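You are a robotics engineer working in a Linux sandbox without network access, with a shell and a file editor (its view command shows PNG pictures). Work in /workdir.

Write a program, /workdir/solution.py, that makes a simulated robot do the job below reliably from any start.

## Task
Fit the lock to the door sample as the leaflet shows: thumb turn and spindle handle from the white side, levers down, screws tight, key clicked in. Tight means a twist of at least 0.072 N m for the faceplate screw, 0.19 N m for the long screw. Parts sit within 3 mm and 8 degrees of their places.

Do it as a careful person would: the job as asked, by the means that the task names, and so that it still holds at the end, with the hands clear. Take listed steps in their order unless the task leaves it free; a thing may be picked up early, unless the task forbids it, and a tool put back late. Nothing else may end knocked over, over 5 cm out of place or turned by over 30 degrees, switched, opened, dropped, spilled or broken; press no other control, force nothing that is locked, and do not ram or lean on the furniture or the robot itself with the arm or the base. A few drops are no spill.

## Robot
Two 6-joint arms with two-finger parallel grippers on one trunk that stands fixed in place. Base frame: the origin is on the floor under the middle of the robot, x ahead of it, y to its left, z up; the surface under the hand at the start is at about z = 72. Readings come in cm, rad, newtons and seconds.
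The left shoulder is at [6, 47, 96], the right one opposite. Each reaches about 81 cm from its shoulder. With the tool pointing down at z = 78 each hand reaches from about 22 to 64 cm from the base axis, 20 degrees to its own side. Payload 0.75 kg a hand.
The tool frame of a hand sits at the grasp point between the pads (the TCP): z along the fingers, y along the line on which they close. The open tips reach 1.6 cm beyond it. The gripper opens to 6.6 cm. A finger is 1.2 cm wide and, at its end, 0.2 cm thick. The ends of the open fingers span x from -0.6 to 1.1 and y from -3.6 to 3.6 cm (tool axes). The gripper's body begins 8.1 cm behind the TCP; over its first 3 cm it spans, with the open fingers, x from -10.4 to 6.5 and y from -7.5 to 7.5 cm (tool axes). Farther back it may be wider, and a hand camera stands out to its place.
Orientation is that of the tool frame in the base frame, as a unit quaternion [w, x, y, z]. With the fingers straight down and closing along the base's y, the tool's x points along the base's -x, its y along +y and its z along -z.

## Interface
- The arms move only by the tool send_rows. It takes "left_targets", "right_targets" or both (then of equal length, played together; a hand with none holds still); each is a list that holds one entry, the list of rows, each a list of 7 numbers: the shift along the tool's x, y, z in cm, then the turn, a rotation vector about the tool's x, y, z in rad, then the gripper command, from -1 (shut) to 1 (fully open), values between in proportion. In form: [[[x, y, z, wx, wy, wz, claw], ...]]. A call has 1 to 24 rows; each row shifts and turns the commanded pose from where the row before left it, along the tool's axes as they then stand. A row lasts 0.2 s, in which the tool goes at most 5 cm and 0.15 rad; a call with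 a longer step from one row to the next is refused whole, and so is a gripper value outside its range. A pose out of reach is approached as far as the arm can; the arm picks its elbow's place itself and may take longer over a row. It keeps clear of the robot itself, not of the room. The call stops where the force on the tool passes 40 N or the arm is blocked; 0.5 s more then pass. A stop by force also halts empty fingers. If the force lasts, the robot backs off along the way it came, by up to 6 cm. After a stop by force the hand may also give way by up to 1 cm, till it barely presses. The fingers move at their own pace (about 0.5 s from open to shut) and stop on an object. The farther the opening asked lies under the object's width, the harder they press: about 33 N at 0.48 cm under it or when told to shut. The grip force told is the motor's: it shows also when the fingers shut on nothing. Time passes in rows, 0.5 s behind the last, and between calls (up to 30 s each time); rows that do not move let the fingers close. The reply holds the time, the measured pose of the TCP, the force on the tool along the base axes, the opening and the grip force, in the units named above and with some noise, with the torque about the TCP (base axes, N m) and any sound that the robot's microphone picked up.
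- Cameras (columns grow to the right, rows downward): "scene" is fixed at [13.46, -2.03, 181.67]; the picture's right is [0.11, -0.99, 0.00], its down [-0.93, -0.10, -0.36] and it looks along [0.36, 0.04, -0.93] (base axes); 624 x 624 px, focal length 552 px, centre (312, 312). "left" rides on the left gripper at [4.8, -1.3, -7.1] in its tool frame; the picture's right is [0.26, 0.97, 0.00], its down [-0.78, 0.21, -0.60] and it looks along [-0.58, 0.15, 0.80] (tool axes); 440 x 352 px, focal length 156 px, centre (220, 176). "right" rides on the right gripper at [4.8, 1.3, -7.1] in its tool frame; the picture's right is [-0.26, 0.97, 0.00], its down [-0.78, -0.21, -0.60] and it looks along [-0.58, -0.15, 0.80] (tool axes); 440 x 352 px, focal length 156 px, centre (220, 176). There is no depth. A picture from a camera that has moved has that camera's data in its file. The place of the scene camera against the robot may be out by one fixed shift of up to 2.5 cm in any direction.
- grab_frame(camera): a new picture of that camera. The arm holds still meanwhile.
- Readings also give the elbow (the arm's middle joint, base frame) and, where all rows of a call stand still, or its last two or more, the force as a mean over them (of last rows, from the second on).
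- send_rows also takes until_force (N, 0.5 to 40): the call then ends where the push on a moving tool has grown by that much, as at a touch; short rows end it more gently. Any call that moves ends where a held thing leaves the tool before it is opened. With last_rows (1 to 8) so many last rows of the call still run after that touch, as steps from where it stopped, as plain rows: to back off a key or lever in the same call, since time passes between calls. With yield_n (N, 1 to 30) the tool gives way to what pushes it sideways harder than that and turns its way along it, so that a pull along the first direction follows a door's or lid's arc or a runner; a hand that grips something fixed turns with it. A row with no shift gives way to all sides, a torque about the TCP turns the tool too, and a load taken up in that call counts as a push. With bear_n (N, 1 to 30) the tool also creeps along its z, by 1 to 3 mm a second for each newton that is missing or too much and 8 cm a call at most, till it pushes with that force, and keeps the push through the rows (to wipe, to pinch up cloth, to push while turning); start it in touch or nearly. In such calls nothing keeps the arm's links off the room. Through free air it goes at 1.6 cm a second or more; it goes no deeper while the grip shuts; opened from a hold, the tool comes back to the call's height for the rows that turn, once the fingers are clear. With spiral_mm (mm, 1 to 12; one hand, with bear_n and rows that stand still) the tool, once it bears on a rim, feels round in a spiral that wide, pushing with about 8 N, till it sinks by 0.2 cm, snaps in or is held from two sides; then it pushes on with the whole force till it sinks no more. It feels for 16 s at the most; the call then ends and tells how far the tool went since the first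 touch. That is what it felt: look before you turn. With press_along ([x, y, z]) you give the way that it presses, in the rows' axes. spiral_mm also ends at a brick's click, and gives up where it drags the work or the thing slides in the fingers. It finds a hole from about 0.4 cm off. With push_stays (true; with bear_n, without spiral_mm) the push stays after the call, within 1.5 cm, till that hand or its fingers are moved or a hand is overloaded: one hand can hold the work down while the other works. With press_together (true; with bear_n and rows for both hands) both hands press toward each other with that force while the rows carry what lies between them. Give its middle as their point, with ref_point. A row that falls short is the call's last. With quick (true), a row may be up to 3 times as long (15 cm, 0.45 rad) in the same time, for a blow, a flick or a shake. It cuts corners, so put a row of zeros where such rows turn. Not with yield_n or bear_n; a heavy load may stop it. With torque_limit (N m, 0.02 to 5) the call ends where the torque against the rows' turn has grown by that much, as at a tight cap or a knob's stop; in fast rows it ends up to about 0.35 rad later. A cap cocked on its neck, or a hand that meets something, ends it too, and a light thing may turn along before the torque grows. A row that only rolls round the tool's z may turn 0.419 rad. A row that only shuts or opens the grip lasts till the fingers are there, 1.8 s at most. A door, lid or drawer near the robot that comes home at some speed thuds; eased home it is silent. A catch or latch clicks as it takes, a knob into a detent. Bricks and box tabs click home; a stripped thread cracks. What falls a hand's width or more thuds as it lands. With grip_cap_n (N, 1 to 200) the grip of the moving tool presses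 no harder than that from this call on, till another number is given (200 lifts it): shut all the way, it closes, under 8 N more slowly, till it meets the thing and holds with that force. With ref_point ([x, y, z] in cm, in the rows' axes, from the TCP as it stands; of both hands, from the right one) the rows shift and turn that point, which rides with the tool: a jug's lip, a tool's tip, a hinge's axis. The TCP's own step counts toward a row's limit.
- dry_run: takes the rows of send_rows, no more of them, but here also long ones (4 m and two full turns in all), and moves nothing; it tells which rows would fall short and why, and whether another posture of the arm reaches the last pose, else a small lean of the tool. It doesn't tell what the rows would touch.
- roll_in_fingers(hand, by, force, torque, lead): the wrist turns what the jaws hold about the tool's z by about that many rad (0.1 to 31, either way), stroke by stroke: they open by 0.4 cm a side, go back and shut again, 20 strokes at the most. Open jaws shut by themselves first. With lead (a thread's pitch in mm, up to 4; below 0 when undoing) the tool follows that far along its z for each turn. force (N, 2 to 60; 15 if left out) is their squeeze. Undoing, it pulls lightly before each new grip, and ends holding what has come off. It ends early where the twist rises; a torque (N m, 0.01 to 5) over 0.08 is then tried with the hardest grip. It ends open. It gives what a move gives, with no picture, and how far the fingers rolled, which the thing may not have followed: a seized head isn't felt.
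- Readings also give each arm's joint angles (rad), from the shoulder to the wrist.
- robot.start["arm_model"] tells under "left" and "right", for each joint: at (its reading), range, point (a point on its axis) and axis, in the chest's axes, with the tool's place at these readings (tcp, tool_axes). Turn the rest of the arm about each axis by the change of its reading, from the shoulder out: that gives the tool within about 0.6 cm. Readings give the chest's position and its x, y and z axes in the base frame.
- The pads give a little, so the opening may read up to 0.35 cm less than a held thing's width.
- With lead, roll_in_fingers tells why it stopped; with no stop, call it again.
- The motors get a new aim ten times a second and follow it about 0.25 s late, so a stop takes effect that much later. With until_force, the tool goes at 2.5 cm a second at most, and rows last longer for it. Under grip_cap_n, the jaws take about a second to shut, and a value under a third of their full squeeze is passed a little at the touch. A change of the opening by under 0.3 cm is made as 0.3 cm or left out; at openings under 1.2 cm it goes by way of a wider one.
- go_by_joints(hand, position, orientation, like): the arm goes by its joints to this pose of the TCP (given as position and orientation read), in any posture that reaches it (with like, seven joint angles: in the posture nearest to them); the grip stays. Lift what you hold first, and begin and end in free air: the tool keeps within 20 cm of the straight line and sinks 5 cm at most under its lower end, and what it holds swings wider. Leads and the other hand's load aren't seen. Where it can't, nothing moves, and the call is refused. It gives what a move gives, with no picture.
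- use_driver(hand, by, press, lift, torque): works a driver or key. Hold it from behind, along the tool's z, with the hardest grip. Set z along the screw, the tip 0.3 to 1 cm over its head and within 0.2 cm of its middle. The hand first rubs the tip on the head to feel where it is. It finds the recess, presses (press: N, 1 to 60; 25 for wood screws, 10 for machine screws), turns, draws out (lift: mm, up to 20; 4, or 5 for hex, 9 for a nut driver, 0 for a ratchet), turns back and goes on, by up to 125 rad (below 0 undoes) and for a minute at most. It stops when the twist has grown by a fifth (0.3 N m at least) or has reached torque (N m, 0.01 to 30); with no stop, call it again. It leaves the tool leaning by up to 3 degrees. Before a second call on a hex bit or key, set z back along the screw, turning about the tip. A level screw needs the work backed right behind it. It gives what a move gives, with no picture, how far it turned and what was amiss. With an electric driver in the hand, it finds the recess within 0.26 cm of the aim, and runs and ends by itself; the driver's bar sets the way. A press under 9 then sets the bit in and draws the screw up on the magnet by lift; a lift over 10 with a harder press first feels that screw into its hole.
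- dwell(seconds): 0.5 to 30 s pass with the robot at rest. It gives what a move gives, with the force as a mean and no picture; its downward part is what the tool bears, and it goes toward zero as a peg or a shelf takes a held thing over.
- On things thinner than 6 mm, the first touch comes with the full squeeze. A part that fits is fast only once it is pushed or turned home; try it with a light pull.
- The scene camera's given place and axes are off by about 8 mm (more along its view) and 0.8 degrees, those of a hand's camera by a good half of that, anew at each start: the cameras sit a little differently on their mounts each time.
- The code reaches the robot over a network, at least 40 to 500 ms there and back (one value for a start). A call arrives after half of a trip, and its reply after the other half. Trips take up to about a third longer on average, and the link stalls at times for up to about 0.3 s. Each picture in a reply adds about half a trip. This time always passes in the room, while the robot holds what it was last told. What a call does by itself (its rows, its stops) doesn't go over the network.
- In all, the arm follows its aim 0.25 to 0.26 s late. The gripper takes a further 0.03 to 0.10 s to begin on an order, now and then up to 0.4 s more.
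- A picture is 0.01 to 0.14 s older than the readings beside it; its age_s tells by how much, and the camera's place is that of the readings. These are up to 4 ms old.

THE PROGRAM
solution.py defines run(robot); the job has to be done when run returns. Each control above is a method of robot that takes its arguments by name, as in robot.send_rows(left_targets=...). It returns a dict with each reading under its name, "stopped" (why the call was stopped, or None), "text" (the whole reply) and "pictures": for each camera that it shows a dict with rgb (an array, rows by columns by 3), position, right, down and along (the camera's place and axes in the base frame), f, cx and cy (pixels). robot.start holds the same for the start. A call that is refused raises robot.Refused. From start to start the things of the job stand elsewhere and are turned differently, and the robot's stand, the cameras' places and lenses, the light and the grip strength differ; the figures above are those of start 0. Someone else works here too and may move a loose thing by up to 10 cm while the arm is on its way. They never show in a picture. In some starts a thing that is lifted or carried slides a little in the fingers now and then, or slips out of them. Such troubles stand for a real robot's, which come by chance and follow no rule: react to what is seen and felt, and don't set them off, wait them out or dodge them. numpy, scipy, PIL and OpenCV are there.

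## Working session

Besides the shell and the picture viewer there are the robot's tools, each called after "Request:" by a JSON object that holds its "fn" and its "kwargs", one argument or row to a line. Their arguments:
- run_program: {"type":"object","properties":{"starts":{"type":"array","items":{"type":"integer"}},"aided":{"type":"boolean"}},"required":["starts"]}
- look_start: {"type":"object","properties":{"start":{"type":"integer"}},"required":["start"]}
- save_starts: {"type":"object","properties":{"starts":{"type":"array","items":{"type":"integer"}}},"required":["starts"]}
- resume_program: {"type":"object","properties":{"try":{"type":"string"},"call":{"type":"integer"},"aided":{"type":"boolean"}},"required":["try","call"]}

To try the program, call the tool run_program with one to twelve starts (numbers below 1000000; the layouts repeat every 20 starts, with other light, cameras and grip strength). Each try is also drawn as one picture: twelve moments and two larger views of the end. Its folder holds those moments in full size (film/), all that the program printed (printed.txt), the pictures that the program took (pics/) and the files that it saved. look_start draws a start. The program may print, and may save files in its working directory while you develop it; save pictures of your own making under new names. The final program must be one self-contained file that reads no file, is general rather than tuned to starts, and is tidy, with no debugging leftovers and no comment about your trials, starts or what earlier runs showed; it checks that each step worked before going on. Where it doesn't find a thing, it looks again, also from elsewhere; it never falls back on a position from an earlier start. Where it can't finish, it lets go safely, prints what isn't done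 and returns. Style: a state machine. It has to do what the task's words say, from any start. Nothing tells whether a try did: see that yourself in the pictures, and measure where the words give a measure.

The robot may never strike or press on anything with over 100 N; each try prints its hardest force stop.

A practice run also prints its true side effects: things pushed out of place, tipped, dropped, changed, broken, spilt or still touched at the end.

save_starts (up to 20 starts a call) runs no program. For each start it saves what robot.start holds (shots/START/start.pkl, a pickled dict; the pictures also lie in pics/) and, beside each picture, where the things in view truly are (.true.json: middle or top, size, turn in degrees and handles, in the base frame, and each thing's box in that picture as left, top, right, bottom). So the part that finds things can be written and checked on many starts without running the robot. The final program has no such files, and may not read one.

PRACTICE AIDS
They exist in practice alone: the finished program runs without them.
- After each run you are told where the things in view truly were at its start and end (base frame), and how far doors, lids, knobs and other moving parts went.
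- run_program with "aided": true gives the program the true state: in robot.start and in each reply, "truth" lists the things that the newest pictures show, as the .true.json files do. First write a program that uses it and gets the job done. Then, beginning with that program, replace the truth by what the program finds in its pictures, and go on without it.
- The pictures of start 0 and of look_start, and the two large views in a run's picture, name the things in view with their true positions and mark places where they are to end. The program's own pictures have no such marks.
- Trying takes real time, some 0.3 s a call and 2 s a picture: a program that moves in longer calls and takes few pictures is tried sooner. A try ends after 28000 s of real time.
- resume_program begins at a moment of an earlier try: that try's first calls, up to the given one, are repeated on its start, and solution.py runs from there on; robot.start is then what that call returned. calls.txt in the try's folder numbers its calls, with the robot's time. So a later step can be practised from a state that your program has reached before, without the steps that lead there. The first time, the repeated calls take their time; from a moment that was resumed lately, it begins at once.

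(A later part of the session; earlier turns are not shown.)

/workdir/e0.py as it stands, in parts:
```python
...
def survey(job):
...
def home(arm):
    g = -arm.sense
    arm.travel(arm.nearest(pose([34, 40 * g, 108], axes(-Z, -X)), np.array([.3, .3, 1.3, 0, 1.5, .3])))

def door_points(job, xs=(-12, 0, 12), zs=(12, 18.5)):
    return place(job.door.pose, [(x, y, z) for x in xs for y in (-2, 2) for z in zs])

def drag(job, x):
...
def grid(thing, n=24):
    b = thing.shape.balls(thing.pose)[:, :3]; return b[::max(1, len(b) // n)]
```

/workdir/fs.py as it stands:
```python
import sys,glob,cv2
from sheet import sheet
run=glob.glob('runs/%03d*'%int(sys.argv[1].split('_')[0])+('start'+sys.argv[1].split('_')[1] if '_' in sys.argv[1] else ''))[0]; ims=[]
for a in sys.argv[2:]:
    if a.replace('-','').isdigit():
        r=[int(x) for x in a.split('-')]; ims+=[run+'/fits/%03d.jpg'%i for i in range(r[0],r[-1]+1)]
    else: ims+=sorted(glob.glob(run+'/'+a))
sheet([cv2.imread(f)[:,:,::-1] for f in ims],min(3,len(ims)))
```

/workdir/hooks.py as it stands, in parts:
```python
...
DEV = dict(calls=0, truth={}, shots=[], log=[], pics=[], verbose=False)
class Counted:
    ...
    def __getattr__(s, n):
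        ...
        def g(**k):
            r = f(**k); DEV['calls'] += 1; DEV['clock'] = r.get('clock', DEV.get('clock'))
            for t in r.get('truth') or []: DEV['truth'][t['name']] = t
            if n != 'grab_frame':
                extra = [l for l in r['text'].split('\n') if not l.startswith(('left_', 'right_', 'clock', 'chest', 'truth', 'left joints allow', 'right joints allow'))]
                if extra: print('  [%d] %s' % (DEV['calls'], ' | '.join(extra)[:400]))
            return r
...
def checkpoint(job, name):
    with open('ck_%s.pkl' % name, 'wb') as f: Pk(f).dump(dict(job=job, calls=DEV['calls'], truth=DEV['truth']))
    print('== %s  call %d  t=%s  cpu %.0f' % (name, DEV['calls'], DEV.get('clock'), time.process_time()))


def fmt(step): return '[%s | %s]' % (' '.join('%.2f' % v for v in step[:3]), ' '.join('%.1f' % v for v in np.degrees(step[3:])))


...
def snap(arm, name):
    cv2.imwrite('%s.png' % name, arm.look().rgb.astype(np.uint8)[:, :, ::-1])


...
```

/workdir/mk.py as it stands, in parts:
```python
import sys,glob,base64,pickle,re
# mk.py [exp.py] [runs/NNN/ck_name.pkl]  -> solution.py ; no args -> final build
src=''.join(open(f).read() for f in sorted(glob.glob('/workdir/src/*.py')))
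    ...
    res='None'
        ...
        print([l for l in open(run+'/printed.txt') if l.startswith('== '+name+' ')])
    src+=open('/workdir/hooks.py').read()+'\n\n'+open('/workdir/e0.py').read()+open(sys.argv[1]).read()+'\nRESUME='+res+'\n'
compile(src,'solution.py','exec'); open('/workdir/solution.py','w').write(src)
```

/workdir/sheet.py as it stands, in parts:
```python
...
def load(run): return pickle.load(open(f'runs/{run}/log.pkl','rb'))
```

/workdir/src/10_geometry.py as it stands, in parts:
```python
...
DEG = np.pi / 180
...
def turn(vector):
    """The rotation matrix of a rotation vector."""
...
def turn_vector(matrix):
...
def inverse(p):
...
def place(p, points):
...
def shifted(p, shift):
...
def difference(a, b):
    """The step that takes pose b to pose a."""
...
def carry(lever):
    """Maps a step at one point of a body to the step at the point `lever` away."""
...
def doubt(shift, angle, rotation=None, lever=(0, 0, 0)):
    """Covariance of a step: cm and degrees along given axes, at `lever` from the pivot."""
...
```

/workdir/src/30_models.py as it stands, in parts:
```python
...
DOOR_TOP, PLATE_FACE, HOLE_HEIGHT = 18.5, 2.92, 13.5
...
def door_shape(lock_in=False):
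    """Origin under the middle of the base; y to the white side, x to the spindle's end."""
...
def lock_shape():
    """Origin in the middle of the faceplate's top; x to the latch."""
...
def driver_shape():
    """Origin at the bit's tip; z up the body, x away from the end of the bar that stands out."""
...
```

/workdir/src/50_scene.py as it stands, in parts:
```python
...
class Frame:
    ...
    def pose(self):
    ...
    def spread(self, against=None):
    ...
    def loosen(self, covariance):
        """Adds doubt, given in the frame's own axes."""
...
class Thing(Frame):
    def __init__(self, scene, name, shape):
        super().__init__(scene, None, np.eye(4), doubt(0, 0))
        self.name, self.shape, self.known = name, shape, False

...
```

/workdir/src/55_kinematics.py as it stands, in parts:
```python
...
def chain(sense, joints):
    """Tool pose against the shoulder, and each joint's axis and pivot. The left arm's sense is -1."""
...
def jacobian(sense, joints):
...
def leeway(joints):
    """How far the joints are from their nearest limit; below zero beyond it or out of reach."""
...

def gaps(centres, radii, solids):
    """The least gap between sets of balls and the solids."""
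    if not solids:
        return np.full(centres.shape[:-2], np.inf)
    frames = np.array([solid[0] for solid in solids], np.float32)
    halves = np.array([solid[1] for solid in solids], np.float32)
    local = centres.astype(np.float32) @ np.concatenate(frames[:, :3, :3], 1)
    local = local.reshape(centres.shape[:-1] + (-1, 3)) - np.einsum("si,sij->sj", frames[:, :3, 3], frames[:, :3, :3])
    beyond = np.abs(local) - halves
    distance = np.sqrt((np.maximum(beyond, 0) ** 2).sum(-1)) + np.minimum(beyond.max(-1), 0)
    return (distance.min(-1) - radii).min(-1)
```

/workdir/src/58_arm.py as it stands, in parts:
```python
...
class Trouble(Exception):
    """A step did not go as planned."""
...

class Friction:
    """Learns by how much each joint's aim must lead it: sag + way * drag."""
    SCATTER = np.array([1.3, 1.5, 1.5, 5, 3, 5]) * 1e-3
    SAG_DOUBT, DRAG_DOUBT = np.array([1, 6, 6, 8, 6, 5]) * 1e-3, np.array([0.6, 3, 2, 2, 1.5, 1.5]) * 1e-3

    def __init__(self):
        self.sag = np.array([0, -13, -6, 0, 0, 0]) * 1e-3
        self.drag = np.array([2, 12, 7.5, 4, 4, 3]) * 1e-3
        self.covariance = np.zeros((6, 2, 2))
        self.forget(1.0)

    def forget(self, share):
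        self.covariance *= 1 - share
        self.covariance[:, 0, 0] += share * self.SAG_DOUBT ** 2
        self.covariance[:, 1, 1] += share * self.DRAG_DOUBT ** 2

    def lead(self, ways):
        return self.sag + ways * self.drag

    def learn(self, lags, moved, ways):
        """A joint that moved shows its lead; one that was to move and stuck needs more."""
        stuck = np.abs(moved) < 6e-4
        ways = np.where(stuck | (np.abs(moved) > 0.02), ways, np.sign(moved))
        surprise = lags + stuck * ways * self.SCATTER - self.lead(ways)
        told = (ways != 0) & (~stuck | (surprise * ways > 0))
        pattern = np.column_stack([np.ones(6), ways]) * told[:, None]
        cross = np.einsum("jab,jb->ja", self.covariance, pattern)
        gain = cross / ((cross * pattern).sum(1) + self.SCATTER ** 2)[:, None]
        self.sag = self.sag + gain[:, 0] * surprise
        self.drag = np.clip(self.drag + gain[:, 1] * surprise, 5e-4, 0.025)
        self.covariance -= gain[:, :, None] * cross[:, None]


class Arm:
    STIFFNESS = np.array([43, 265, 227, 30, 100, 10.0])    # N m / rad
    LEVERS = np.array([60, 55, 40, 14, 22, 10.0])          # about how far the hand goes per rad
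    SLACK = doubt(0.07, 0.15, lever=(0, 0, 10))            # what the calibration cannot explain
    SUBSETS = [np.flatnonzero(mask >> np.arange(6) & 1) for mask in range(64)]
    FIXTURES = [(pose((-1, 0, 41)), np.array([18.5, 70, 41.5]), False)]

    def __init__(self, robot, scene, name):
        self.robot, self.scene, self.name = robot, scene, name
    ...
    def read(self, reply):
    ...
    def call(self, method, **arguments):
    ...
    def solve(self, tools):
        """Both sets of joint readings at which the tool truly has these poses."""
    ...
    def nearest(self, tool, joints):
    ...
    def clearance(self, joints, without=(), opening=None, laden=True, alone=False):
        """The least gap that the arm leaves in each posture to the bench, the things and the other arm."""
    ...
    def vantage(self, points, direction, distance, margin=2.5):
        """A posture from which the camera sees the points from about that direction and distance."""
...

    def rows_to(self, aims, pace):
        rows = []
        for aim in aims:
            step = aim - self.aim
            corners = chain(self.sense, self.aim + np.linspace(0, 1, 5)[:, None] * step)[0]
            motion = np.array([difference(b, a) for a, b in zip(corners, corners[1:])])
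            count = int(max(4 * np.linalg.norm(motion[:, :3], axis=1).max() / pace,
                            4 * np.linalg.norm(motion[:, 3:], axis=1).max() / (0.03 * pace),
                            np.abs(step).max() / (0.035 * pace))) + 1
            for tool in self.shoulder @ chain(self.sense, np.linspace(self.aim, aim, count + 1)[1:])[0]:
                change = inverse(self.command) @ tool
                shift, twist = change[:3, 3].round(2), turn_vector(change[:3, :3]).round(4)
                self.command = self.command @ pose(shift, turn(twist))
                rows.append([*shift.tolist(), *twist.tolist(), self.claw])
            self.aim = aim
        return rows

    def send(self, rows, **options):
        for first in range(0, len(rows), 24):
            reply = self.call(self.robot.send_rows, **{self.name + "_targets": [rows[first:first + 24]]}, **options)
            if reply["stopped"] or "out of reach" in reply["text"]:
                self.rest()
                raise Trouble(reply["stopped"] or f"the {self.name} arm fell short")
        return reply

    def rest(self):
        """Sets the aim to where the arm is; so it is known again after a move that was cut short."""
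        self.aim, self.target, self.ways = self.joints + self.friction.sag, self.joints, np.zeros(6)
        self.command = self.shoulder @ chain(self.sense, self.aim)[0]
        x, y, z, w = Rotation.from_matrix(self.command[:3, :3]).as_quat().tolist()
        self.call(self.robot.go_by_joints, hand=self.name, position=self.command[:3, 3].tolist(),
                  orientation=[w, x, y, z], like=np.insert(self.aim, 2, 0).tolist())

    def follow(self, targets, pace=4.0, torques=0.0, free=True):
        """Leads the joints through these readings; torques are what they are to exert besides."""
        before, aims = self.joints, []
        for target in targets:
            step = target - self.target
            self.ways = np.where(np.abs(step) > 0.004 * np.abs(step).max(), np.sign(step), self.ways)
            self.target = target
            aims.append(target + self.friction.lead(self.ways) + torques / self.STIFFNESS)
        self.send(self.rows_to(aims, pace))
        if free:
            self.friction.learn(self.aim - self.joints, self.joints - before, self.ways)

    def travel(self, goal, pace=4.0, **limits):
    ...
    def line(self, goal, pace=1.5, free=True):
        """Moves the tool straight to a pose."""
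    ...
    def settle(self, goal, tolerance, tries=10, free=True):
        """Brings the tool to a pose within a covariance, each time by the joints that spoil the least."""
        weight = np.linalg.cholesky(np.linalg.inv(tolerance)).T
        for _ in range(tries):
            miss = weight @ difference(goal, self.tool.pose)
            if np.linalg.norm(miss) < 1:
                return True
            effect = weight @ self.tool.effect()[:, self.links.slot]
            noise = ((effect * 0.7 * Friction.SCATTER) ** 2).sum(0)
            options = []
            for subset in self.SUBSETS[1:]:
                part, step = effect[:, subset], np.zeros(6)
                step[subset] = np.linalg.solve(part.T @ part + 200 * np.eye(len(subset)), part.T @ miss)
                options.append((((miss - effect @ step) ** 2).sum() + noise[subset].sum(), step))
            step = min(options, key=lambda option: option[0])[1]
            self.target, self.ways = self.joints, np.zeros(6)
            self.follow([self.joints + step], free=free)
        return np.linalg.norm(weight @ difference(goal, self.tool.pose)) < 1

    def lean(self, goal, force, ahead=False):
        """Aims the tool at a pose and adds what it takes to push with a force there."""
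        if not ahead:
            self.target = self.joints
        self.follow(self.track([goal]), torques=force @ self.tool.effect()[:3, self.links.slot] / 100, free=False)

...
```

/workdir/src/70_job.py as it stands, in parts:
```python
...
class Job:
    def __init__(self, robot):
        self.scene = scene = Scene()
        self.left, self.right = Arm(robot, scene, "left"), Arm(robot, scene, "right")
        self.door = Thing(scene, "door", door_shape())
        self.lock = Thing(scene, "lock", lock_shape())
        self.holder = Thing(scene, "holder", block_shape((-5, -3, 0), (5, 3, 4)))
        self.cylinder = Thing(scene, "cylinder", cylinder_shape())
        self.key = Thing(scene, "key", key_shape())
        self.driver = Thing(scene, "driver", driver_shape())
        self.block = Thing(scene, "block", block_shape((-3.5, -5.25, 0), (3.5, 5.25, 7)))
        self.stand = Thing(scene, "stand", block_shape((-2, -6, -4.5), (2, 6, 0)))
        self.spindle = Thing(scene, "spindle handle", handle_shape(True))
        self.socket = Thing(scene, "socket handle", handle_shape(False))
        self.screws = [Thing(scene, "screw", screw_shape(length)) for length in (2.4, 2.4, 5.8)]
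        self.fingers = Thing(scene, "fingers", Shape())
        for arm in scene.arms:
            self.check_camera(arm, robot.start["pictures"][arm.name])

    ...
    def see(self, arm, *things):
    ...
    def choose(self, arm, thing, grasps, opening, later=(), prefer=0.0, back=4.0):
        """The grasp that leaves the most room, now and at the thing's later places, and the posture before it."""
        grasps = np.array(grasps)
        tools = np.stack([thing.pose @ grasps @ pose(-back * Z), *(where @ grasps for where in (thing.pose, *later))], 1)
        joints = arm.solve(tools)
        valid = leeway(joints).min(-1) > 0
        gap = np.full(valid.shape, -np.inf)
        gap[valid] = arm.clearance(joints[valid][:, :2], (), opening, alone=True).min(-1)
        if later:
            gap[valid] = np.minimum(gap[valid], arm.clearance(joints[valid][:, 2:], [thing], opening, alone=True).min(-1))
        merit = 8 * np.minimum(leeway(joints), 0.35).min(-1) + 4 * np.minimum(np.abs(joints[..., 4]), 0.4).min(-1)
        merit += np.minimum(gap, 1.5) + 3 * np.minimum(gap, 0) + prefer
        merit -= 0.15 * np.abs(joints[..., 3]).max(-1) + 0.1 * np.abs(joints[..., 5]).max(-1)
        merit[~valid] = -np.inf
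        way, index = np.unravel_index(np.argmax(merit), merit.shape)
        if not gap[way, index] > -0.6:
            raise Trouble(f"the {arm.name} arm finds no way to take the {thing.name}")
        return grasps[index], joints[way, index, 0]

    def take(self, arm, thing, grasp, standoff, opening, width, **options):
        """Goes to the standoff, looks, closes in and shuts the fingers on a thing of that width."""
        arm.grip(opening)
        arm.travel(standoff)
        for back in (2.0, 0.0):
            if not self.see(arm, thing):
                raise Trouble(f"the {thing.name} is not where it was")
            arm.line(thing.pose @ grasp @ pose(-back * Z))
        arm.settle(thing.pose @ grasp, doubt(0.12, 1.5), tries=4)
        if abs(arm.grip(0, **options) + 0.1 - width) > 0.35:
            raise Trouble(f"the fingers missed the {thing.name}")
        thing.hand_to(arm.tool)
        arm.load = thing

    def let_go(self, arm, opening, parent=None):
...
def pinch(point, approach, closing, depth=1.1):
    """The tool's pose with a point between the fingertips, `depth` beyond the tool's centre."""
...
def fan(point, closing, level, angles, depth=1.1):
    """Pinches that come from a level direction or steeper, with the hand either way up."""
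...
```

```bash
cd /workdir && python3 - <<'EOF'
import re
p='src/58_arm.py'; s=open(p).read()
a=s.index('class Friction:'); b=s.index('class Arm:')
s=s[:a]+'''class Friction:
    """Learns by how much each joint's aim must lead it: sag + way * drag."""
    SCATTER = np.array([1.0, 2.5, 4, 4, 3, 4]) * 1e-3
    SAG_DOUBT, DRAG_DOUBT = np.array([1, 7, 6, 8, 6, 5]) * 1e-3, np.array([0.6, 2.5, 1.2, 1, 1, 1]) * 1e-3

    def __init__(self):
        self.sag = np.array([0, -13, -3, 0, 0, 0]) * 1e-3
        self.usual = np.array([1.8, 14, 7.5, 4, 4, 3]) * 1e-3
        self.drag, self.covariance = self.usual, np.zeros((6, 2, 2))
        self.forget(1.0)

    def forget(self, share):
        self.drag = self.drag + share * (self.usual - self.drag)
        self.covariance *= 1 - share
        self.covariance[:, 0, 0] += share * self.SAG_DOUBT ** 2
        self.covariance[:, 1, 1] += share * self.DRAG_DOUBT ** 2

    def lead(self, ways):
        return self.sag + ways * self.drag

    def learn(self, lags, moved, ways):
        """A joint that moved shows its lead; one that was to move and stuck needs more."""
        stuck = np.abs(moved) < 6e-4
        ways = np.where(stuck | (np.abs(moved) > 0.02), ways, np.sign(moved))
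        pattern = np.column_stack([np.ones(6), ways])
        cross = np.einsum("jab,jb->ja", self.covariance, pattern)
        variance = (cross * pattern).sum(1) + self.SCATTER ** 2
        surprise = lags + stuck * ways * 0.6 * np.sqrt(variance) - self.lead(ways)
        told = (ways != 0) & (~stuck | (surprise * ways > 0))
        gain = cross * (told / variance)[:, None]
        self.sag = self.sag + gain[:, 0] * surprise
        self.drag = np.clip(self.drag + gain[:, 1] * surprise, 0.5 * self.usual, 1.8 * self.usual)
        self.covariance -= ~stuck[:, None, None] * gain[:, :, None] * cross[:, None]


'''+s[b:]
a=s.index('    def rows_to('); b=s.index('    def send(')
s=s[:a]+'''    def rows_to(self, aims, pace):
        """Rows that lead the aim through these joint angles, easing off at both ends."""
        path, marks = np.array([self.aim, *aims]), [0.0]
        for start, end in zip(path, path[1:]):
            tools = chain(self.sense, np.linspace(start, end, 5))[0]
            motion = np.array([difference(b, a) for a, b in zip(tools, tools[1:])])
            marks.append(marks[-1] + max(4 * np.linalg.norm(motion[:, :3], axis=1).max(), 1e-3,
                                         4 * np.linalg.norm(motion[:, 3:], axis=1).max() / 0.03,
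                                         np.abs(end - start).max() / 0.035))
        stops = [0.0]
        while stops[-1] < marks[-1]:
            done, left = stops[-1], marks[-1] - stops[-1]
            stops.append(min(done + min(pace, 1 + 1.5 * done, 0.15 + 0.55 * left), marks[-1]))
        stops = sorted({*stops[1:], *np.array(marks[1:])[np.diff(marks) > 2 * pace]})
        aims = np.column_stack([np.interp(stops, marks, angles) for angles in path.T])
        rows = []
        for tool in self.shoulder @ chain(self.sense, aims)[0]:
            change = inverse(self.command) @ tool
            shift, twist = change[:3, 3].round(2), turn_vector(change[:3, :3]).round(4)
            self.command = self.command @ pose(shift, turn(twist))
            rows.append([*shift.tolist(), *twist.tolist(), self.claw])
        self.aim = path[-1]
        return rows

'''+s[b:]
s=s.replace('''            aims.append(target + self.friction.lead(self.ways) + torques / self.STIFFNESS)
        self.send(self.rows_to(aims, pace))
        if free:
            self.friction.learn(self.aim - self.joints, self.joints - before, self.ways)
''','''            aims.append(target + self.friction.lead(self.ways) + self.give(target, force))
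        self.send(self.rows_to(aims, pace))
        if free:
            self.friction.learn(self.aim - self.joints - self.give(self.joints), self.joints - before, self.ways)
''')
s=s.replace('''    def follow(self, targets, pace=4.0, torques=0.0, free=True):
        """Leads the joints through these readings; torques are what they are to exert besides."""''','''    def give(self, joints, force=np.zeros(3)):
        """How far the soft joints yield when the tool bears its load and pushes with a force."""
        effect = jacobian(self.sense, joints)
        torques = force @ effect[:3]
        if self.load is not None:
            lever = chain(self.sense, joints)[0][:3, :3] @ place(self.load.local, self.load.centre)
            torques = torques + self.load.weight * (carry(lever) @ effect)[2]
        return torques / 100 / self.STIFFNESS

    def follow(self, targets, pace=4.0, force=np.zeros(3), free=True):
        """Leads the joints through these readings, the tool pushing with a force."""''')
s=s.replace("torques=force @ self.tool.effect()[:3, self.links.slot] / 100, free=False)","force=force, free=False)")
s=s.replace("self.aim, self.target, self.ways = self.joints + self.friction.sag, self.joints, np.zeros(6)","self.target, self.ways = self.joints, np.zeros(6)\n        self.aim = self.joints + self.friction.sag + self.give(self.joints)")
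open(p,'w').write(s)
p='src/50_scene.py'; s=open(p).read()
s=s.replace('''    def __init__(self, scene, name, shape):
        super().__init__(scene, None, np.eye(4), doubt(0, 0))
        self.name, self.shape, self.known = name, shape, False''','''    def __init__(self, scene, name, shape, weight=0.0, centre=(0, 0, 0)):
        super().__init__(scene, None, np.eye(4), doubt(0, 0))
        self.name, self.shape, self.weight, self.centre, self.known = name, shape, weight, centre, False''')
open(p,'w').write(s)
p='src/70_job.py'; s=open(p).read()
s=s.replace('"lock", lock_shape())','"lock", lock_shape(), 4.0, (0, 0, -3))').replace('"driver", driver_shape())','"driver", driver_shape(), 3.0, (0, 0, 15))')
open(p,'w').write(s)
EOF
cat > e1.py <<'EOF'
def develop(job):
    survey(job); checkpoint(job, 'surveyed')
    arm, eye, door, lock = job.left, job.right, job.door, job.lock
    arm.travel(arm.vantage(grid(lock), lock.pose[:3, :3] @ [0, -.6, -.8], 17)); job.see(arm, lock)
    at = lambda h: door.pose @ pose((0, 0, DOOR_TOP + h))
    grasp, standoff = job.choose(arm, lock, fan((-.385, 0, 1.15), X, -Y, (25, 35, 45, 55), .9), 5.2, [at(11), at(0)])
    DEV['verbose'] = True
    job.take(arm, lock, grasp, standoff, 5.2, 3.53); print('w', arm.opening)
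    lock.loosen(doubt(.1, 2))
    arm.line(shifted(arm.tool.pose, 6 * Z), free=False); job.see(arm, lock)
    arm.travel(arm.nearest(at(11) @ inverse(lock.local), arm.joints), pace=3, tilt=20); checkpoint(job, 'lockheld')
    pts = np.vstack([door_points(job, (-11, 0, 11), (18.5,)), place(at(8), [(-7.5, 0, -7.4), (7.5, 0, -7.4), (-11, 0, 0), (11, 0, 0)])])
    eye.travel(eye.vantage(pts, [.3, .8, -.55], 17))
    tol = doubt([.08, .07, .3], [2, 1, .5], lever=(0, 0, 8.5))
    for h in (9.5, 8.5, 7.8):
        job.see(eye, door, lock)
        goal = at(h) @ inverse(lock.local); c = DEV['calls']
        arm.line(goal); print(arm.settle(goal, tol), DEV['calls'] - c, fmt(difference(goal, arm.tool.pose)))
    print(arm.friction.sag * 1e3, arm.friction.drag * 1e3, arm.give(arm.joints) * 1e3)
    checkpoint(job, 'lockover')
    r = arm.call(arm.robot.send_rows, left_targets=[[[0, 0, 0, 0, 0, 0, -1]] * 3], bear_n=6, spiral_mm=3, press_along=(-arm.measured[2, :3]).tolist())
    print(fmt(difference(at(0), lock.pose)), DEV['clock'], arm.force)
    lock.loosen(doubt(.1, 1)); job.see(eye, lock); print('miss', fmt(difference(at(0), lock.pose)))
EOF
python3 mk.py e1.py
```

```text
(no output)
```

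Request:
{"fn": "run_program", "kwargs": {
  "starts": [0],
  "aided": true
}}

```text
start 0: the program ran to its end; ended at 99 s after 51 calls; force stops 0; side effects: wj case is still touched; picture: runs/019_start0/film.png
truly, at the start (base frame, cm): mortise lock middle [51.9, 18.2, 77.5], turned -72.0 degrees; lock cylinder middle [58.0, 41.4, 74.5], turned -154.0 degrees; spindle handle middle [43.4, 37.2, 72.9], turned 12.0 degrees; socket handle middle [35.9, -19.5, 72.9], turned 26.0 degrees; door key middle [68.4, -18.6, 74.4], turned -98.0 degrees; door sample middle [52.0, 0.0, 81.2], turned -90.0 degrees; lock holder middle [51.9, 18.2, 74.0], turned -72.0 degrees; screw stand middle [49.0, -37.5, 74.2], turned -57.0 degrees; electric cross screwdriver middle [68.3, -35.5, 87.9], turned -77.0 degrees
truly, at the end (base frame, cm): mortise lock middle [52.1, -0.1, 88.8], turned -90.0 degrees; lock cylinder middle [58.0, 41.4, 74.5], turned -154.0 degrees; spindle handle middle [43.4, 37.2, 72.9], turned 12.0 degrees; socket handle middle [35.9, -19.5, 72.9], turned 26.0 degrees; door key middle [68.4, -18.6, 74.4], turned -98.0 degrees; door sample middle [52.0, 0.0, 81.2], turned -90.0 degrees; lock holder middle [51.8, 18.3, 74.0], turned -72.0 degrees; key rest middle [68.3, -18.7, 73.0], turned -98.0 degrees; electric cross screwdriver middle [68.3, -35.5, 87.9], turned -77.0 degrees; way bar (green end pushed in: it drives in; red: o middle [67.8, -35.6, 82.8], slid to 0.5 (shut -0.5, open 0.5); screw stand middle [49.0, -37.5, 74.2], turned -57.0 degrees; leaflet middle [80.3, 26.9, 85.3], turned -96.0 degrees; tool block middle [68.4, -35.5, 75.5], turned -77.0 degrees; cylinder rest middle [58.5, 40.4, 73.0], turned -87.0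 degrees
truly, parts that move: way bar (green end pushed in: it drives in; red: o slides from -5 (shut) to 5 (open) mm: 5 at the start, 5 to 5 on the way, 5 at the end
-84.9  30.7 -1269.5 -1971.0 | got 422.7 501.9 -84.0  32.0 -1272.0 -1974.0 | lag   3.4   8.2 -10.6  -5.3  -2.7   4.4
  fit10 c36 r door sup 0.85 ext 531 [0.11 -0.15 -0.00 | -0.2 0.1 -0.1] chi 1.5
  fit11 c36 r lock sup 0.90 ext 109 [0.07 0.02 -0.07 | -0.1 -0.1 0.0] chi 1.0
   c37 want   3.5  -0.2  55.7  22.7 -32.0 -51.8 | got   1.0   0.6  60.6  24.7 -39.8 -53.8 | lag   3.2  -8.8   2.1  11.1  -4.7  -5.3
   c38 want   2.4  -3.0   0.0   0.0   4.1   0.0 | got   0.3  -0.2   2.6   0.6   5.8  -1.7 | lag   3.9 -37.2  -5.3   7.4  -2.4  -2.0
   c39 want   0.0  -3.0   0.0   7.2   0.0  -7.0 | got   0.1   0.0  -0.0   3.1   0.6  -0.4 | lag  -0.2 -42.9  -6.0  16.2  -5.4 -11.5
   c40 want   1.2  -3.6   0.0   0.0  -3.5   0.0 | got   2.5  -7.0  -4.3  -0.2  -9.5  -1.5 | lag   1.2 -42.2  -1.7  10.1  -3.2  -3.3
   c41 want  -1.8   5.8   0.0   0.0  10.0   0.0 | got  -3.8   1.4   0.5   4.9   9.5  -0.1 | lag  -0.9  -5.9  -2.7   5.0  -0.7  -3.4
   c42 want   0.0   5.3   0.0   0.0   0.0   0.0 | got   0.4   1.6  -0.7  -0.5  -0.6  -1.4 | lag  -0.2  -3.5  -1.5   6.5  -3.2  -2.1
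   c43 want   0.0   3.6   0.0   0.0   2.6   0.0 | got  -0.3   3.4   0.5  -0.1   0.4  -1.9 | lag   0.5  -5.2  -0.5   6.1   1.4  -0.5
   c44 want   0.0   0.0   0.0   0.0   0.0   6.2 | got  -0.1   0.2   0.6  -1.0   0.1   7.1 | lag   0.3 -23.1  -0.6   7.0  -2.3   0.4
True 8 [-0.08 -0.09 0.04 | 0.3 -0.4 -0.2]
  fit12 c45 r door sup 0.85 ext 532 [-0.00 0.01 0.01 | 0.0 0.1 0.0] chi 0.7
  fit13 c45 r lock sup 0.90 ext 102 [-0.00 -0.03 -0.01 | -0.0 -0.0 -0.0] chi 0.6
   c46 want   2.9   4.4  20.3   3.5 -15.6 -23.9 | got   3.0   3.6  19.5   3.5 -15.1 -22.9 | lag   2.2  -4.7   4.3  11.8  -5.7  -5.0
True 1 [0.01 0.00 -0.08 | 0.0 0.0 -0.0]
  fit14 c47 r door sup 0.83 ext 461 [-0.00 0.00 0.00 | 0.0 0.0 0.0] chi 0.5
  fit15 c47 r lock sup 0.93 ext 101 [-0.01 0.01 0.09 | -0.0 -0.1 -0.1] chi 2.2
   c48 want   0.3   5.8  16.8   8.6 -13.2 -18.5 | got   0.3   6.0  15.1  10.8 -13.3 -21.3 | lag   2.1  -5.3   5.6   9.5  -5.2  -1.5
   c49 want   0.0   0.0   0.0  -3.4   0.0   6.5 | got  -0.1  -0.0   1.5  -1.9  -0.3   8.7 | lag   0.4 -22.2  -2.8   1.8  -1.7  -0.6
True 2 [-0.01 0.01 -0.01 | 0.0 -0.3 -0.2]
[  0.36 -12.58   3.53 -13.    -0.25   0.08] [ 2.01 16.8   5.85  3.81  3.32  2.47] [ 0.   -9.7  -7.   19.45 -1.78 -1.52]
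== lockover  call 49  t=86.3  cpu 8
[-0.05 0.04 -1.16 | 0.5 0.8 0.2] 98.9 [ 1.79 -0.45 -1.36]
  fit16 c51 r lock sup 0.69 ext 246 [-0.02 -0.05 -0.03 | -0.2 -0.0 -0.1] chi 0.5
miss [-0.03 0.09 -1.13 | 0.8 0.8 0.3]
cpu 8
```

```bash
cd /workdir && grep -v "^  fit" runs/019_start0/printed.txt | cut -c1-330 | sed -n '1,18p;33,40p'; python3 fs.py 19 14-16
```

```text
left offsets [ 0.48 -0.4   0.51 -1.47 -0.34  2.67] sag [  0.39 -11.37   2.73  -1.85  -1.42  -2.84] drag [ 2.52 13.75  7.52  4.06  3.98  3.12]
right offsets [-0.19  0.62 -0.28 -0.33  1.29 -1.17] sag [  0.5  -20.89   0.79  -4.49  -2.39  -0.12] drag [ 2.52 12.28  7.56  4.06  4.05  3.02]
== surveyed  call 18  t=37.4  cpu 4
   c23 want -288.1 117.1 197.2 1451.6 100.4 2544.5 | got -279.9 120.6 199.0 1444.9 103.3 2553.5 | lag  -6.8   4.8   4.5  -4.8  -8.0   0.5
   c25 want  28.5  42.4 -44.6  33.0 -29.1  -9.0 | got  31.2  43.5 -46.9  34.4 -26.0 -11.0 | lag  -0.2   4.0  -7.5  -7.5 -10.6   0.4
   c27 want  30.9  45.4 -42.8  23.1 -26.3   2.1 | got  32.9  46.2 -42.9  34.9 -25.5  -6.3 | lag  -1.0   3.6  -8.4 -18.7 -10.2  13.2
   c28 want  -2.2   0.0   0.0 -10.0   0.0   5.8 | got   0.6  -0.3  -0.2 -15.4  -2.6  10.3 | lag  -6.6  -9.5  -1.0 -16.3  -3.1   5.5
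   c29 want  -2.0   0.0   0.0   4.0   0.0   0.0 | got  -1.6   0.3  -0.3  -0.6   0.3   4.3 | lag  -5.8 -10.0  -0.9  -7.1  -3.2   1.9
w 3.57
   c31 want  -0.6 -141.9  -0.7 -156.1  12.7 210.6 | got  -3.7 -138.6  -0.8 -148.9  15.9 210.7 | lag  -2.4 -34.7 -14.1  -9.8   1.0   4.8
   c33 want 280.1 205.9 -931.1 -529.4 342.5 806.9 | got 277.0 208.6 -942.9 -532.2 347.2 818.9 | lag   2.3  -8.3  -3.9  13.7  -5.9  -6.7
== lockheld  call 33  t=65.7  cpu 6
   c35 want 421.6 501.0 -84.9  30.7 -1269.5 -1971.0 | got 422.7 501.9 -84.0  32.0 -1272.0 -1974.0 | lag   3.4   8.2 -10.6  -5.3  -2.7   4.4
   c37 want   3.5  -0.2  55.7  22.7 -32.0 -51.8 | got   1.0   0.6  60.6  24.7 -39.8 -53.8 | lag   3.2  -8.8   2.1  11.1  -4.7  -5.3
   c38 want   2.4  -3.0   0.0   0.0   4.1   0.0 | got   0.3  -0.2   2.6   0.6   5.8  -1.7 | lag   3.9 -37.2  -5.3   7.4  -2.4  -2.0
   c39 want   0.0  -3.0   0.0   7.2   0.0  -7.0 | got   0.1   0.0  -0.0   3.1   0.6  -0.4 | lag  -0.2 -42.9  -6.0  16.2  -5.4 -11.5
   c40 want   1.2  -3.6   0.0   0.0  -3.5   0.0 | got   2.5  -7.0  -4.3  -0.2  -9.5  -1.5 | lag   1.2 -42.2  -1.7  10.1  -3.2  -3.3
   c41 want  -1.8   5.8   0.0   0.0  10.0   0.0 | got  -3.8   1.4   0.5   4.9   9.5  -0.1 | lag  -0.9  -5.9  -2.7   5.0  -0.7  -3.4
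```

View /workdir/v/a.png

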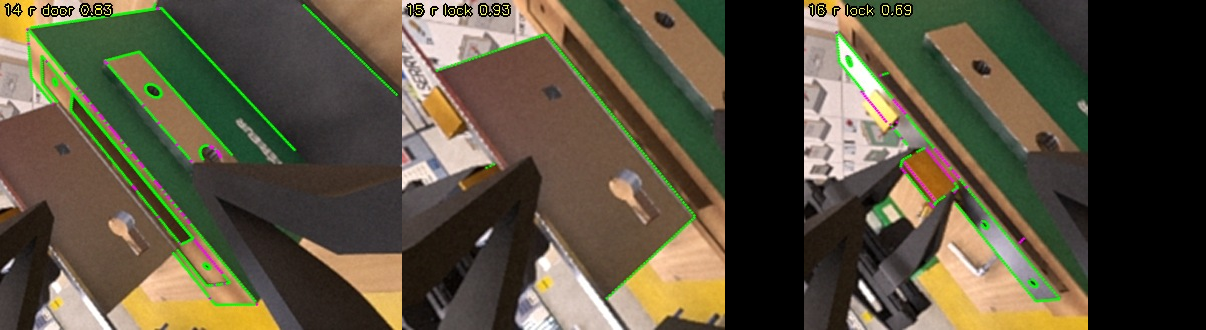

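```bash
cd /workdir && grep "^  \[" runs/019_start0/printed.txt | cut -c1-500; tail -4 runs/019_start0/calls.txt
```

```text
48 85.1 s send_rows
49 86.3 s send_rows
50 98.9 s send_rows
51 99.0 s grab_frame
```

```bash
cd /workdir && cat > e3.py <<'EOF'
def develop(job):
    arm, eye, door, lock = job.left, job.right, job.door, job.lock
    at = lambda h: door.pose @ pose((0, 0, DOOR_TOP + h))
    for k in range(3):
        r = arm.call(arm.robot.send_rows, left_targets=[[[0, 0, 0, 0, 0, 0, -1]] * 3], bear_n=6, press_along=(-arm.measured[2, :3]).tolist(), **(dict(spiral_mm=3) if k < 2 else {}))
        print(fmt(difference(at(0), lock.pose)), DEV['clock'], arm.force)
        print([l for l in r['text'].split('\n') if not l.startswith(('right_', 'chest', 'truth', 'left_j', 'left_el', 'left_po', 'left_or', 'left_gr'))], list(r))
    arm.rest(); print(fmt(difference(at(0), lock.pose)), DEV['clock'], arm.force)
    job.let_go(arm, 5.2, door); arm.line(arm.tool.pose @ pose(-4 * Z)); lock.loosen(doubt(.1, .5))
    door.shape = door_shape(True)
    job.see(eye, lock); print('miss', fmt(difference(at(0), lock.pose)))
    home(arm)
    eye.travel(eye.vantage(door_points(job, (-11, 0, 11), (18.5,)), [.3, .5, -.8], 15)); job.see(eye, door, lock);  print('miss', fmt(difference(at(0), lock.pose)))
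    checkpoint(job, 'lockin')
EOF
python3 mk.py e3.py runs/019_start0/ck_lockover.pkl
```

```text
['== lockover  call 49  t=86.3  cpu 8\n']
```

Request:
{"fn": "resume_program", "kwargs": {
  "try": "019_start0",
  "call": 49
}}

```text
start 0: the program ran to its end; ended at 131 s after 10 calls; force stops 0; side effects: none; picture: runs/020_start0/film.png
truly, at the start (base frame, cm): mortise lock middle [51.9, 18.2, 77.5], turned -72.0 degrees; lock cylinder middle [58.0, 41.4, 74.5], turned -154.0 degrees; spindle handle middle [43.4, 37.2, 72.9], turned 12.0 degrees; socket handle middle [35.9, -19.5, 72.9], turned 26.0 degrees; door key middle [68.4, -18.6, 74.4], turned -98.0 degrees; door sample middle [52.0, 0.0, 81.2], turned -90.0 degrees; lock holder middle [51.9, 18.2, 74.0], turned -72.0 degrees; screw stand middle [49.0, -37.5, 74.2], turned -57.0 degrees; electric cross screwdriver middle [68.3, -35.5, 87.9], turned -77.0 degrees
truly, at the end (base frame, cm): mortise lock middle [51.9, 0.1, 87.7], turned -90.0 degrees; lock cylinder middle [58.0, 41.4, 74.5], turned -154.0 degrees; spindle handle middle [43.4, 37.2, 72.9], turned 12.0 degrees; socket handle middle [35.9, -19.5, 72.9], turned 26.0 degrees; door key middle [68.4, -18.6, 74.4], turned -98.0 degrees; door sample middle [52.0, 0.0, 81.2], turned -90.0 degrees; lock holder middle [51.8, 18.3, 74.0], turned -72.0 degrees; key rest middle [68.3, -18.7, 73.0], turned -98.0 degrees; electric cross screwdriver middle [68.3, -35.5, 87.9], turned -77.0 degrees; way bar (green end pushed in: it drives in; red: o middle [67.8, -35.6, 82.8], slid to 0.5 (shut -0.5, open 0.5); screw stand middle [49.0, -37.5, 74.2], turned -57.0 degrees; tool block middle [68.4, -35.5, 75.5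], turned -77.0 degrees; cylinder rest middle [58.5, 40.4, 73.0], turned -87.0 degrees
truly, parts that move: way bar (green end pushed in: it drives in; red: o slides from -5 (shut) to 5 (open) mm: 5 at the start, 5 to 5 on the way, 5 at the end
pped', 'text', 'clock', 'left_position', 'left_orientation', 'left_contact_force', 'left_mean force', 'left_ft_torque', 'left_grip_width', 'left_grip_force', 'left_joint angles', 'left_elbow', 'right_position', 'right_orientation', 'right_contact_force', 'right_mean force', 'right_ft_torque', 'right_grip_width', 'right_grip_force', 'right_joint angles', 'right_elbow', "left joints allow a turn about the tool's z of", 'chest position', 'chest axes', 'pictures']
  [51] the left tool went since the first touch: [-0.15, 0.0, -0.14]
[0.03 0.05 0.07 | 2.4 0.2 0.1] 116.9 [-1.98  1.44  3.64]
['clock: 116.9', 'left_contact_force: [-9.3, 5.5, 5.4]', 'left_mean force: [-1.98, 1.44, 3.64]', 'left_ft_torque: [-0.04, 0.0, 0.14]', "left joints allow a turn about the tool's z of: [4.538, -1.571]", 'the left tool went since the first touch: [-0.15, 0.0, -0.14]'] ['stopped', 'text', 'clock', 'left_position', 'left_orientation', 'left_contact_force', 'left_mean force', 'left_ft_torque', 'left_grip_width', 'left_grip_force', 'left_joint angles', 'left_elbow', 'right_position', 'right_orientation', 'right_contact_force', 'right_mean force', 'right_ft_torque', 'right_grip_width', 'right_grip_force', 'right_joint angles', 'right_elbow', "left joints allow a turn about the tool's z of", 'the left tool went since the first touch', 'chest position', 'chest axes', 'pictures']
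[0.03 0.05 0.07 | 2.4 0.2 0.1] 118.1 [-9.91  5.19  3.94]
['clock: 118.1', 'left_contact_force: [-10.4, 6.2, 4.1]', 'left_mean force: [-9.91, 5.19, 3.94]', 'left_ft_torque: [-0.08, -0.03, 0.24]', "left joints allow a turn about the tool's z of: [4.538, -1.571]"] ['stopped', 'text', 'clock', 'left_position', 'left_orientation', 'left_contact_force', 'left_mean force', 'left_ft_torque', 'left_grip_width', 'left_grip_force', 'left_joint angles', 'left_elbow', 'right_position', 'right_orientation', 'right_contact_force', 'right_mean force', 'right_ft_torque', 'right_grip_width', 'right_grip_force', 'right_joint angles', 'right_elbow', "left joints allow a turn about the tool's z of", 'chest position', 'chest axes', 'pictures']
[0.02 0.06 0.07 | 2.3 0.3 0.1] 118.9 [0.7 0.9 1.4]
  fit0 c56 r lock sup 0.73 ext 254 [-0.06 0.05 0.14 | 0.7 0.2 -0.1] chi 1.9
miss [0.09 0.00 -0.07 | 1.6 0.0 0.3]
  fit1 c59 r door sup 0.76 ext 428 [0.04 -0.16 -0.01 | -0.2 0.0 -0.2] chi 1.3
  fit2 c59 r lock sup 0.80 ext 312 [0.00 0.04 0.03 | 0.6 -0.0 0.0] chi 1.9
miss [0.09 -0.02 -0.07 | 1.0 0.1 0.2]
== lockin  call 59  t=130.6  cpu 2
cpu 2
```

```bash
cd /workdir
python3 - <<'EOF'
p='/workdir/hooks.py'; s=open(p).read()
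s=s.replace("'left joints allow', 'right joints allow'))]","'left joints allow', 'right joints allow'))]")
open(p,'w').write(s)
p='/workdir/src/70_job.py'; s=open(p).read()
a=s.index('        merit = 8 * np.minimum(leeway(joints)'); b=s.index('        merit[~valid]')
s=s[:a]+'''        merit = ease(joints).min(-1) + np.minimum(gap, 1.5) + 3 * np.minimum(gap, 0) + prefer
'''+s[b:]
s=s.replace('''    def take(self''','''    def stance(self, arm, places, without=()):
        """Of these poses for the load, the one that the arm reaches best, and the posture for it."""
        joints = arm.solve(np.array(places) @ inverse(arm.load.local))
        merit = ease(joints) - 0.003 * np.abs((joints - arm.joints) * arm.LEVERS).sum(-1)
        valid = leeway(joints) > 0
        merit[valid] += np.minimum(arm.clearance(joints[valid], without, laden=False, alone=True), 2)
        if not valid.any():
            raise Trouble(f"the {arm.name} arm cannot bring the {arm.load.name} there")
        way, index = np.unravel_index(np.argmax(np.where(valid, merit, -np.inf)), merit.shape)
        return places[index], joints[way, index]

    def take(self''')
open(p,'w').write(s)
p='/workdir/src/55_kinematics.py'; s=open(p).read()
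s=s.replace('''def gaps(''','''def ease(joints):
    """A merit for postures that are far from the limits, the straight wrist and a twisted forearm."""
    return (8 * np.minimum(leeway(joints), 0.35) + 4 * np.minimum(np.abs(joints[..., 4]), 0.4)
            - 0.15 * np.abs(joints[..., 3]) - 0.1 * np.abs(joints[..., 5]))


def gaps(''')
open(p,'w').write(s)
EOF
cat >> e0.py <<'EOF'

def spun(where, n=72):
    return [where @ pose((0, 0, 0), turn(Z * a)) for a in np.arange(n) * 2 * np.pi / n]

def bear(arm, way, force, rows=3, **k):
    r = arm.call(arm.robot.send_rows, **{arm.name + '_targets': [[[0, 0, 0, 0, 0, 0, arm.claw]] * rows]}, bear_n=force, press_along=(way @ arm.measured[:3, :3]).tolist(), **k)
    return r
EOF
cat > e5.py <<'EOF'
def develop(job):
    arm, eye, door, driver, stand = job.right, job.left, job.door, job.driver, job.stand
    arm.travel(arm.vantage(grid(stand), [.7, .2, -.65], 12)); job.see(arm, stand, *job.screws)
    arm.travel(arm.vantage(grid(driver), [.8, .3, -.4], 20)); job.see(arm, driver, job.block)
    grasps = [pinch((0, 0, h), np.cos(a * DEG) * l - np.sin(a * DEG) * Z, np.cross(l, Z), .9) for h in (14,) for a in (12, 18, 24) for l in (X, Y, -X, -Y)]
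    print([g[2, 0].round(2) for g in grasps[:2]])
    grasps = [g if g[2, 0] > 0 else g @ pose((.7, 0, 0), turn(Z * np.pi)) for g in grasps]
    grasp, standoff = job.choose(arm, driver, grasps, 6.6, [shifted(driver.pose, 8 * Z)], back=5); print(grasp, standoff)
    job.take(arm, driver, grasp, standoff, 6.6, 4.2); print('w', arm.opening)
    driver.loosen(doubt(.1, 1.5, lever=(0, 0, -14)))
    arm.line(shifted(arm.tool.pose, 8 * Z), free=False); job.see(arm, driver); print(arm.friction.sag * 1e3)
    checkpoint(job, 'driverheld')
    s = job.screws[0]
    where, q = job.stance(arm, spun(s.pose @ pose((0, 0, 2)))); print(q)
    arm.travel(q, tilt=25); job.see(arm, driver, stand, *job.screws); snap(arm, 'own')
    pts = place(s.pose, [(0, 0, -2), (0, 0, 0), (0, 0, 4), (0, 0, 12)])
    eye.travel(eye.vantage(pts, [.1, -.9, -.4], 36)); job.see(eye, driver, stand); snap(eye, 'eye')
    print(fmt(np.sqrt(np.diag(driver.spread(s)))))
    checkpoint(job, 'nearscrew')
EOF
python3 mk.py e5.py runs/020_start0/ck_lockin.pkl
```

```text
['== lockin  call 59  t=130.6  cpu 2\n']
```

Request:
{"fn": "resume_program", "kwargs": {
  "try": "020_start0",
  "call": 59
}}

```text
start 0: the program ran to its end; ended at 142 s after 5 calls; force stops 0; side effects: none; picture: runs/021_start0/film.png
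truly, at the start (base frame, cm): mortise lock middle [51.9, 18.2, 77.5], turned -72.0 degrees; lock cylinder middle [58.0, 41.4, 74.5], turned -154.0 degrees; spindle handle middle [43.4, 37.2, 72.9], turned 12.0 degrees; socket handle middle [35.9, -19.5, 72.9], turned 26.0 degrees; door key middle [68.4, -18.6, 74.4], turned -98.0 degrees; door sample middle [52.0, 0.0, 81.2], turned -90.0 degrees; lock holder middle [51.9, 18.2, 74.0], turned -72.0 degrees; screw stand middle [49.0, -37.5, 74.2], turned -57.0 degrees; electric cross screwdriver middle [68.3, -35.5, 87.9], turned -77.0 degrees
truly, at the end (base frame, cm): mortise lock middle [51.9, 0.1, 87.7], turned -90.0 degrees; lock cylinder middle [58.0, 41.4, 74.5], turned -154.0 degrees; spindle handle middle [43.4, 37.2, 72.9], turned 12.0 degrees; socket handle middle [35.9, -19.5, 72.9], turned 26.0 degrees; door key middle [68.4, -18.6, 74.4], turned -98.0 degrees; faceplate screw middle [49.0, -37.5, 76.8], turned -57.0 degrees; electric cross screwdriver middle [68.3, -35.5, 87.9], turned -77.0 degrees; way bar (green end pushed in: it drives in; red: o middle [67.8, -35.6, 82.8], slid to 0.5 (shut -0.5, open 0.5); screw stand middle [49.0, -37.5, 74.2], turned -57.0 degrees; electric cross screwdriver shaft middle [68.3, -35.5, 77.5], turned to -0.0 degrees (shut 0.0, open 360.0); tool block middle [68.4, -35.5, 75.5], turned -77.0 degrees; key rest middle [68.3, -18.7, 73.0], turned -98.0 degrees; pencil middle [85.0, -46.0, 72.4], turned -80.0 degrees; tape measure middle [87.0, -27.0, 75.3], turned -70.0 degrees; door sample middle [52.0, 0.0, 81.2], turned -90.0 degrees; cylinder rest middle [58.5, 40.4, 73.0], turned -87.0 degrees
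truly, parts that move: way bar (green end pushed in: it drives in; red: o slides from -5 (shut) to 5 (open) mm: 5 at the start, 5 to 5 on the way, 5 at the end; electric cross screwdriver shaft turns from 0 (shut) to 360 (open) degrees: -0 at the start, -0 to -0 on the way, -0 at the end
  fit0 c62 r stand sup 0.71 ext 30 [-0.11 -0.01 0.02 | -0.0 -0.0 -0.2] chi 0.3
  fit1 c62 r screw sup 0.82 ext 39 [0.00 0.02 0.02 | 0.0 -0.0 -0.2] chi 0.7
  fit2 c62 r screw sup 0.82 ext 40 [-0.00 -0.01 0.00 | 0.0 -0.1 0.0] chi 0.3
  fit3 c62 r screw sup 0.81 ext 48 [-0.02 -0.02 0.00 | -0.0 -0.1 -0.1] chi 0.5
  fit4 c64 r driver sup 0.70 ext 210 [0.25 -0.12 0.02 | -0.0 -0.2 -0.6] chi 1.0
  fit5 c64 r block sup 0.56 ext 23 [-0.18 -0.17 -0.01 | -0.0 0.0 0.4] chi 0.7
[np.float64(0.98), np.float64(0.98)]
Traceback (most recent call last):
  File "solution.py", line 1360, in run
    develop(job)
    ~~~~~~~^^^^^
  File "solution.py", line 1431, in develop
    grasp, standoff = job.choose(arm, driver, grasps, 6.6, [shifted(driver.pose, 8 * Z)], back=5); print(grasp, standoff)
                      ~~~~~~~~~~^^^^^^^^^^^^^^^^^^^^^^^^^^^^^^^^^^^^^^^^^^^^^^^^^^^^^^^^^^^^^^^^^
  File "solution.py", line 1215, in choose
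    gap[valid] = arm.clearance(joints[valid][:, :2], (), opening, alone=True).min(-1)
                 ~~~~~~~~~~~~~^^^^^^^^^^^^^^^^^^^^^^^^^^^^^^^^^^^^^^^^^^^^^^^
  File "solution.py", line 964, in clearance
    gap = np.minimum(gaps(centres, radii, self.scene.solids([self.load, *without]) + self.FIXTURES),
                     ~~~~^^^^^^^^^^^^^^^^^^^^^^^^^^^^^^^^^^^^^^^^^^^^^^^^^^^^^^^^^^^^^^^^^^^^^^^^^^
  File "solution.py", line 795, in gaps
    local = local.reshape(centres.shape[:-1] + (-1, 3)) - np.einsum("si,sij->sj", frames[:, :3, 3], frames[:, :3, :3])
            ~~~~~~~~~~~~~^^^^^^^^^^^^^^^^^^^^^^^^^^^^^^
ValueError: cannot reshape array of size 0 into shape (0,2,38,newaxis,3)

cpu 2
```

```bash
cd /workdir && python3 - <<'EOF'
p='/workdir/src/55_kinematics.py'; s=open(p).read()
s=s.replace("local.reshape(centres.shape[:-1] + (-1, 3))","local.reshape(centres.shape[:-1] + (len(solids), 3))")
open(p,'w').write(s)
p='/workdir/e5.py'; s=open(p).read()
a=s.index("    grasps = [pinch("); b=s.index("    job.take(")
s=s[:a]+'''    opts = [(h, a, yaw + off, off) for h in (14, 15.5) for a in (10, 16, 22) for yaw in (0, 90, 180, 270) for off in (-16, -8, 0, 8, 16)]
    grasps = [pinch((0, 0, h), np.cos(a * DEG) * turn(Z * y * DEG)[:, 0] - np.sin(a * DEG) * Z, -turn(Z * y * DEG)[:, 1], .9) for h, a, y, off in opts]
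    prefer = np.array([-.08 * abs(off) - .03 * a - .2 * h for h, a, y, off in opts])
    grasp, standoff = job.choose(arm, driver, grasps, 6.6, [shifted(driver.pose, 8 * Z)], prefer, back=5); print(grasp, standoff)
'''+s[b:]
open(p,'w').write(s)
EOF
python3 mk.py e5.py runs/020_start0/ck_lockin.pkl
```

```text
['== lockin  call 59  t=130.6  cpu 2\n']
```

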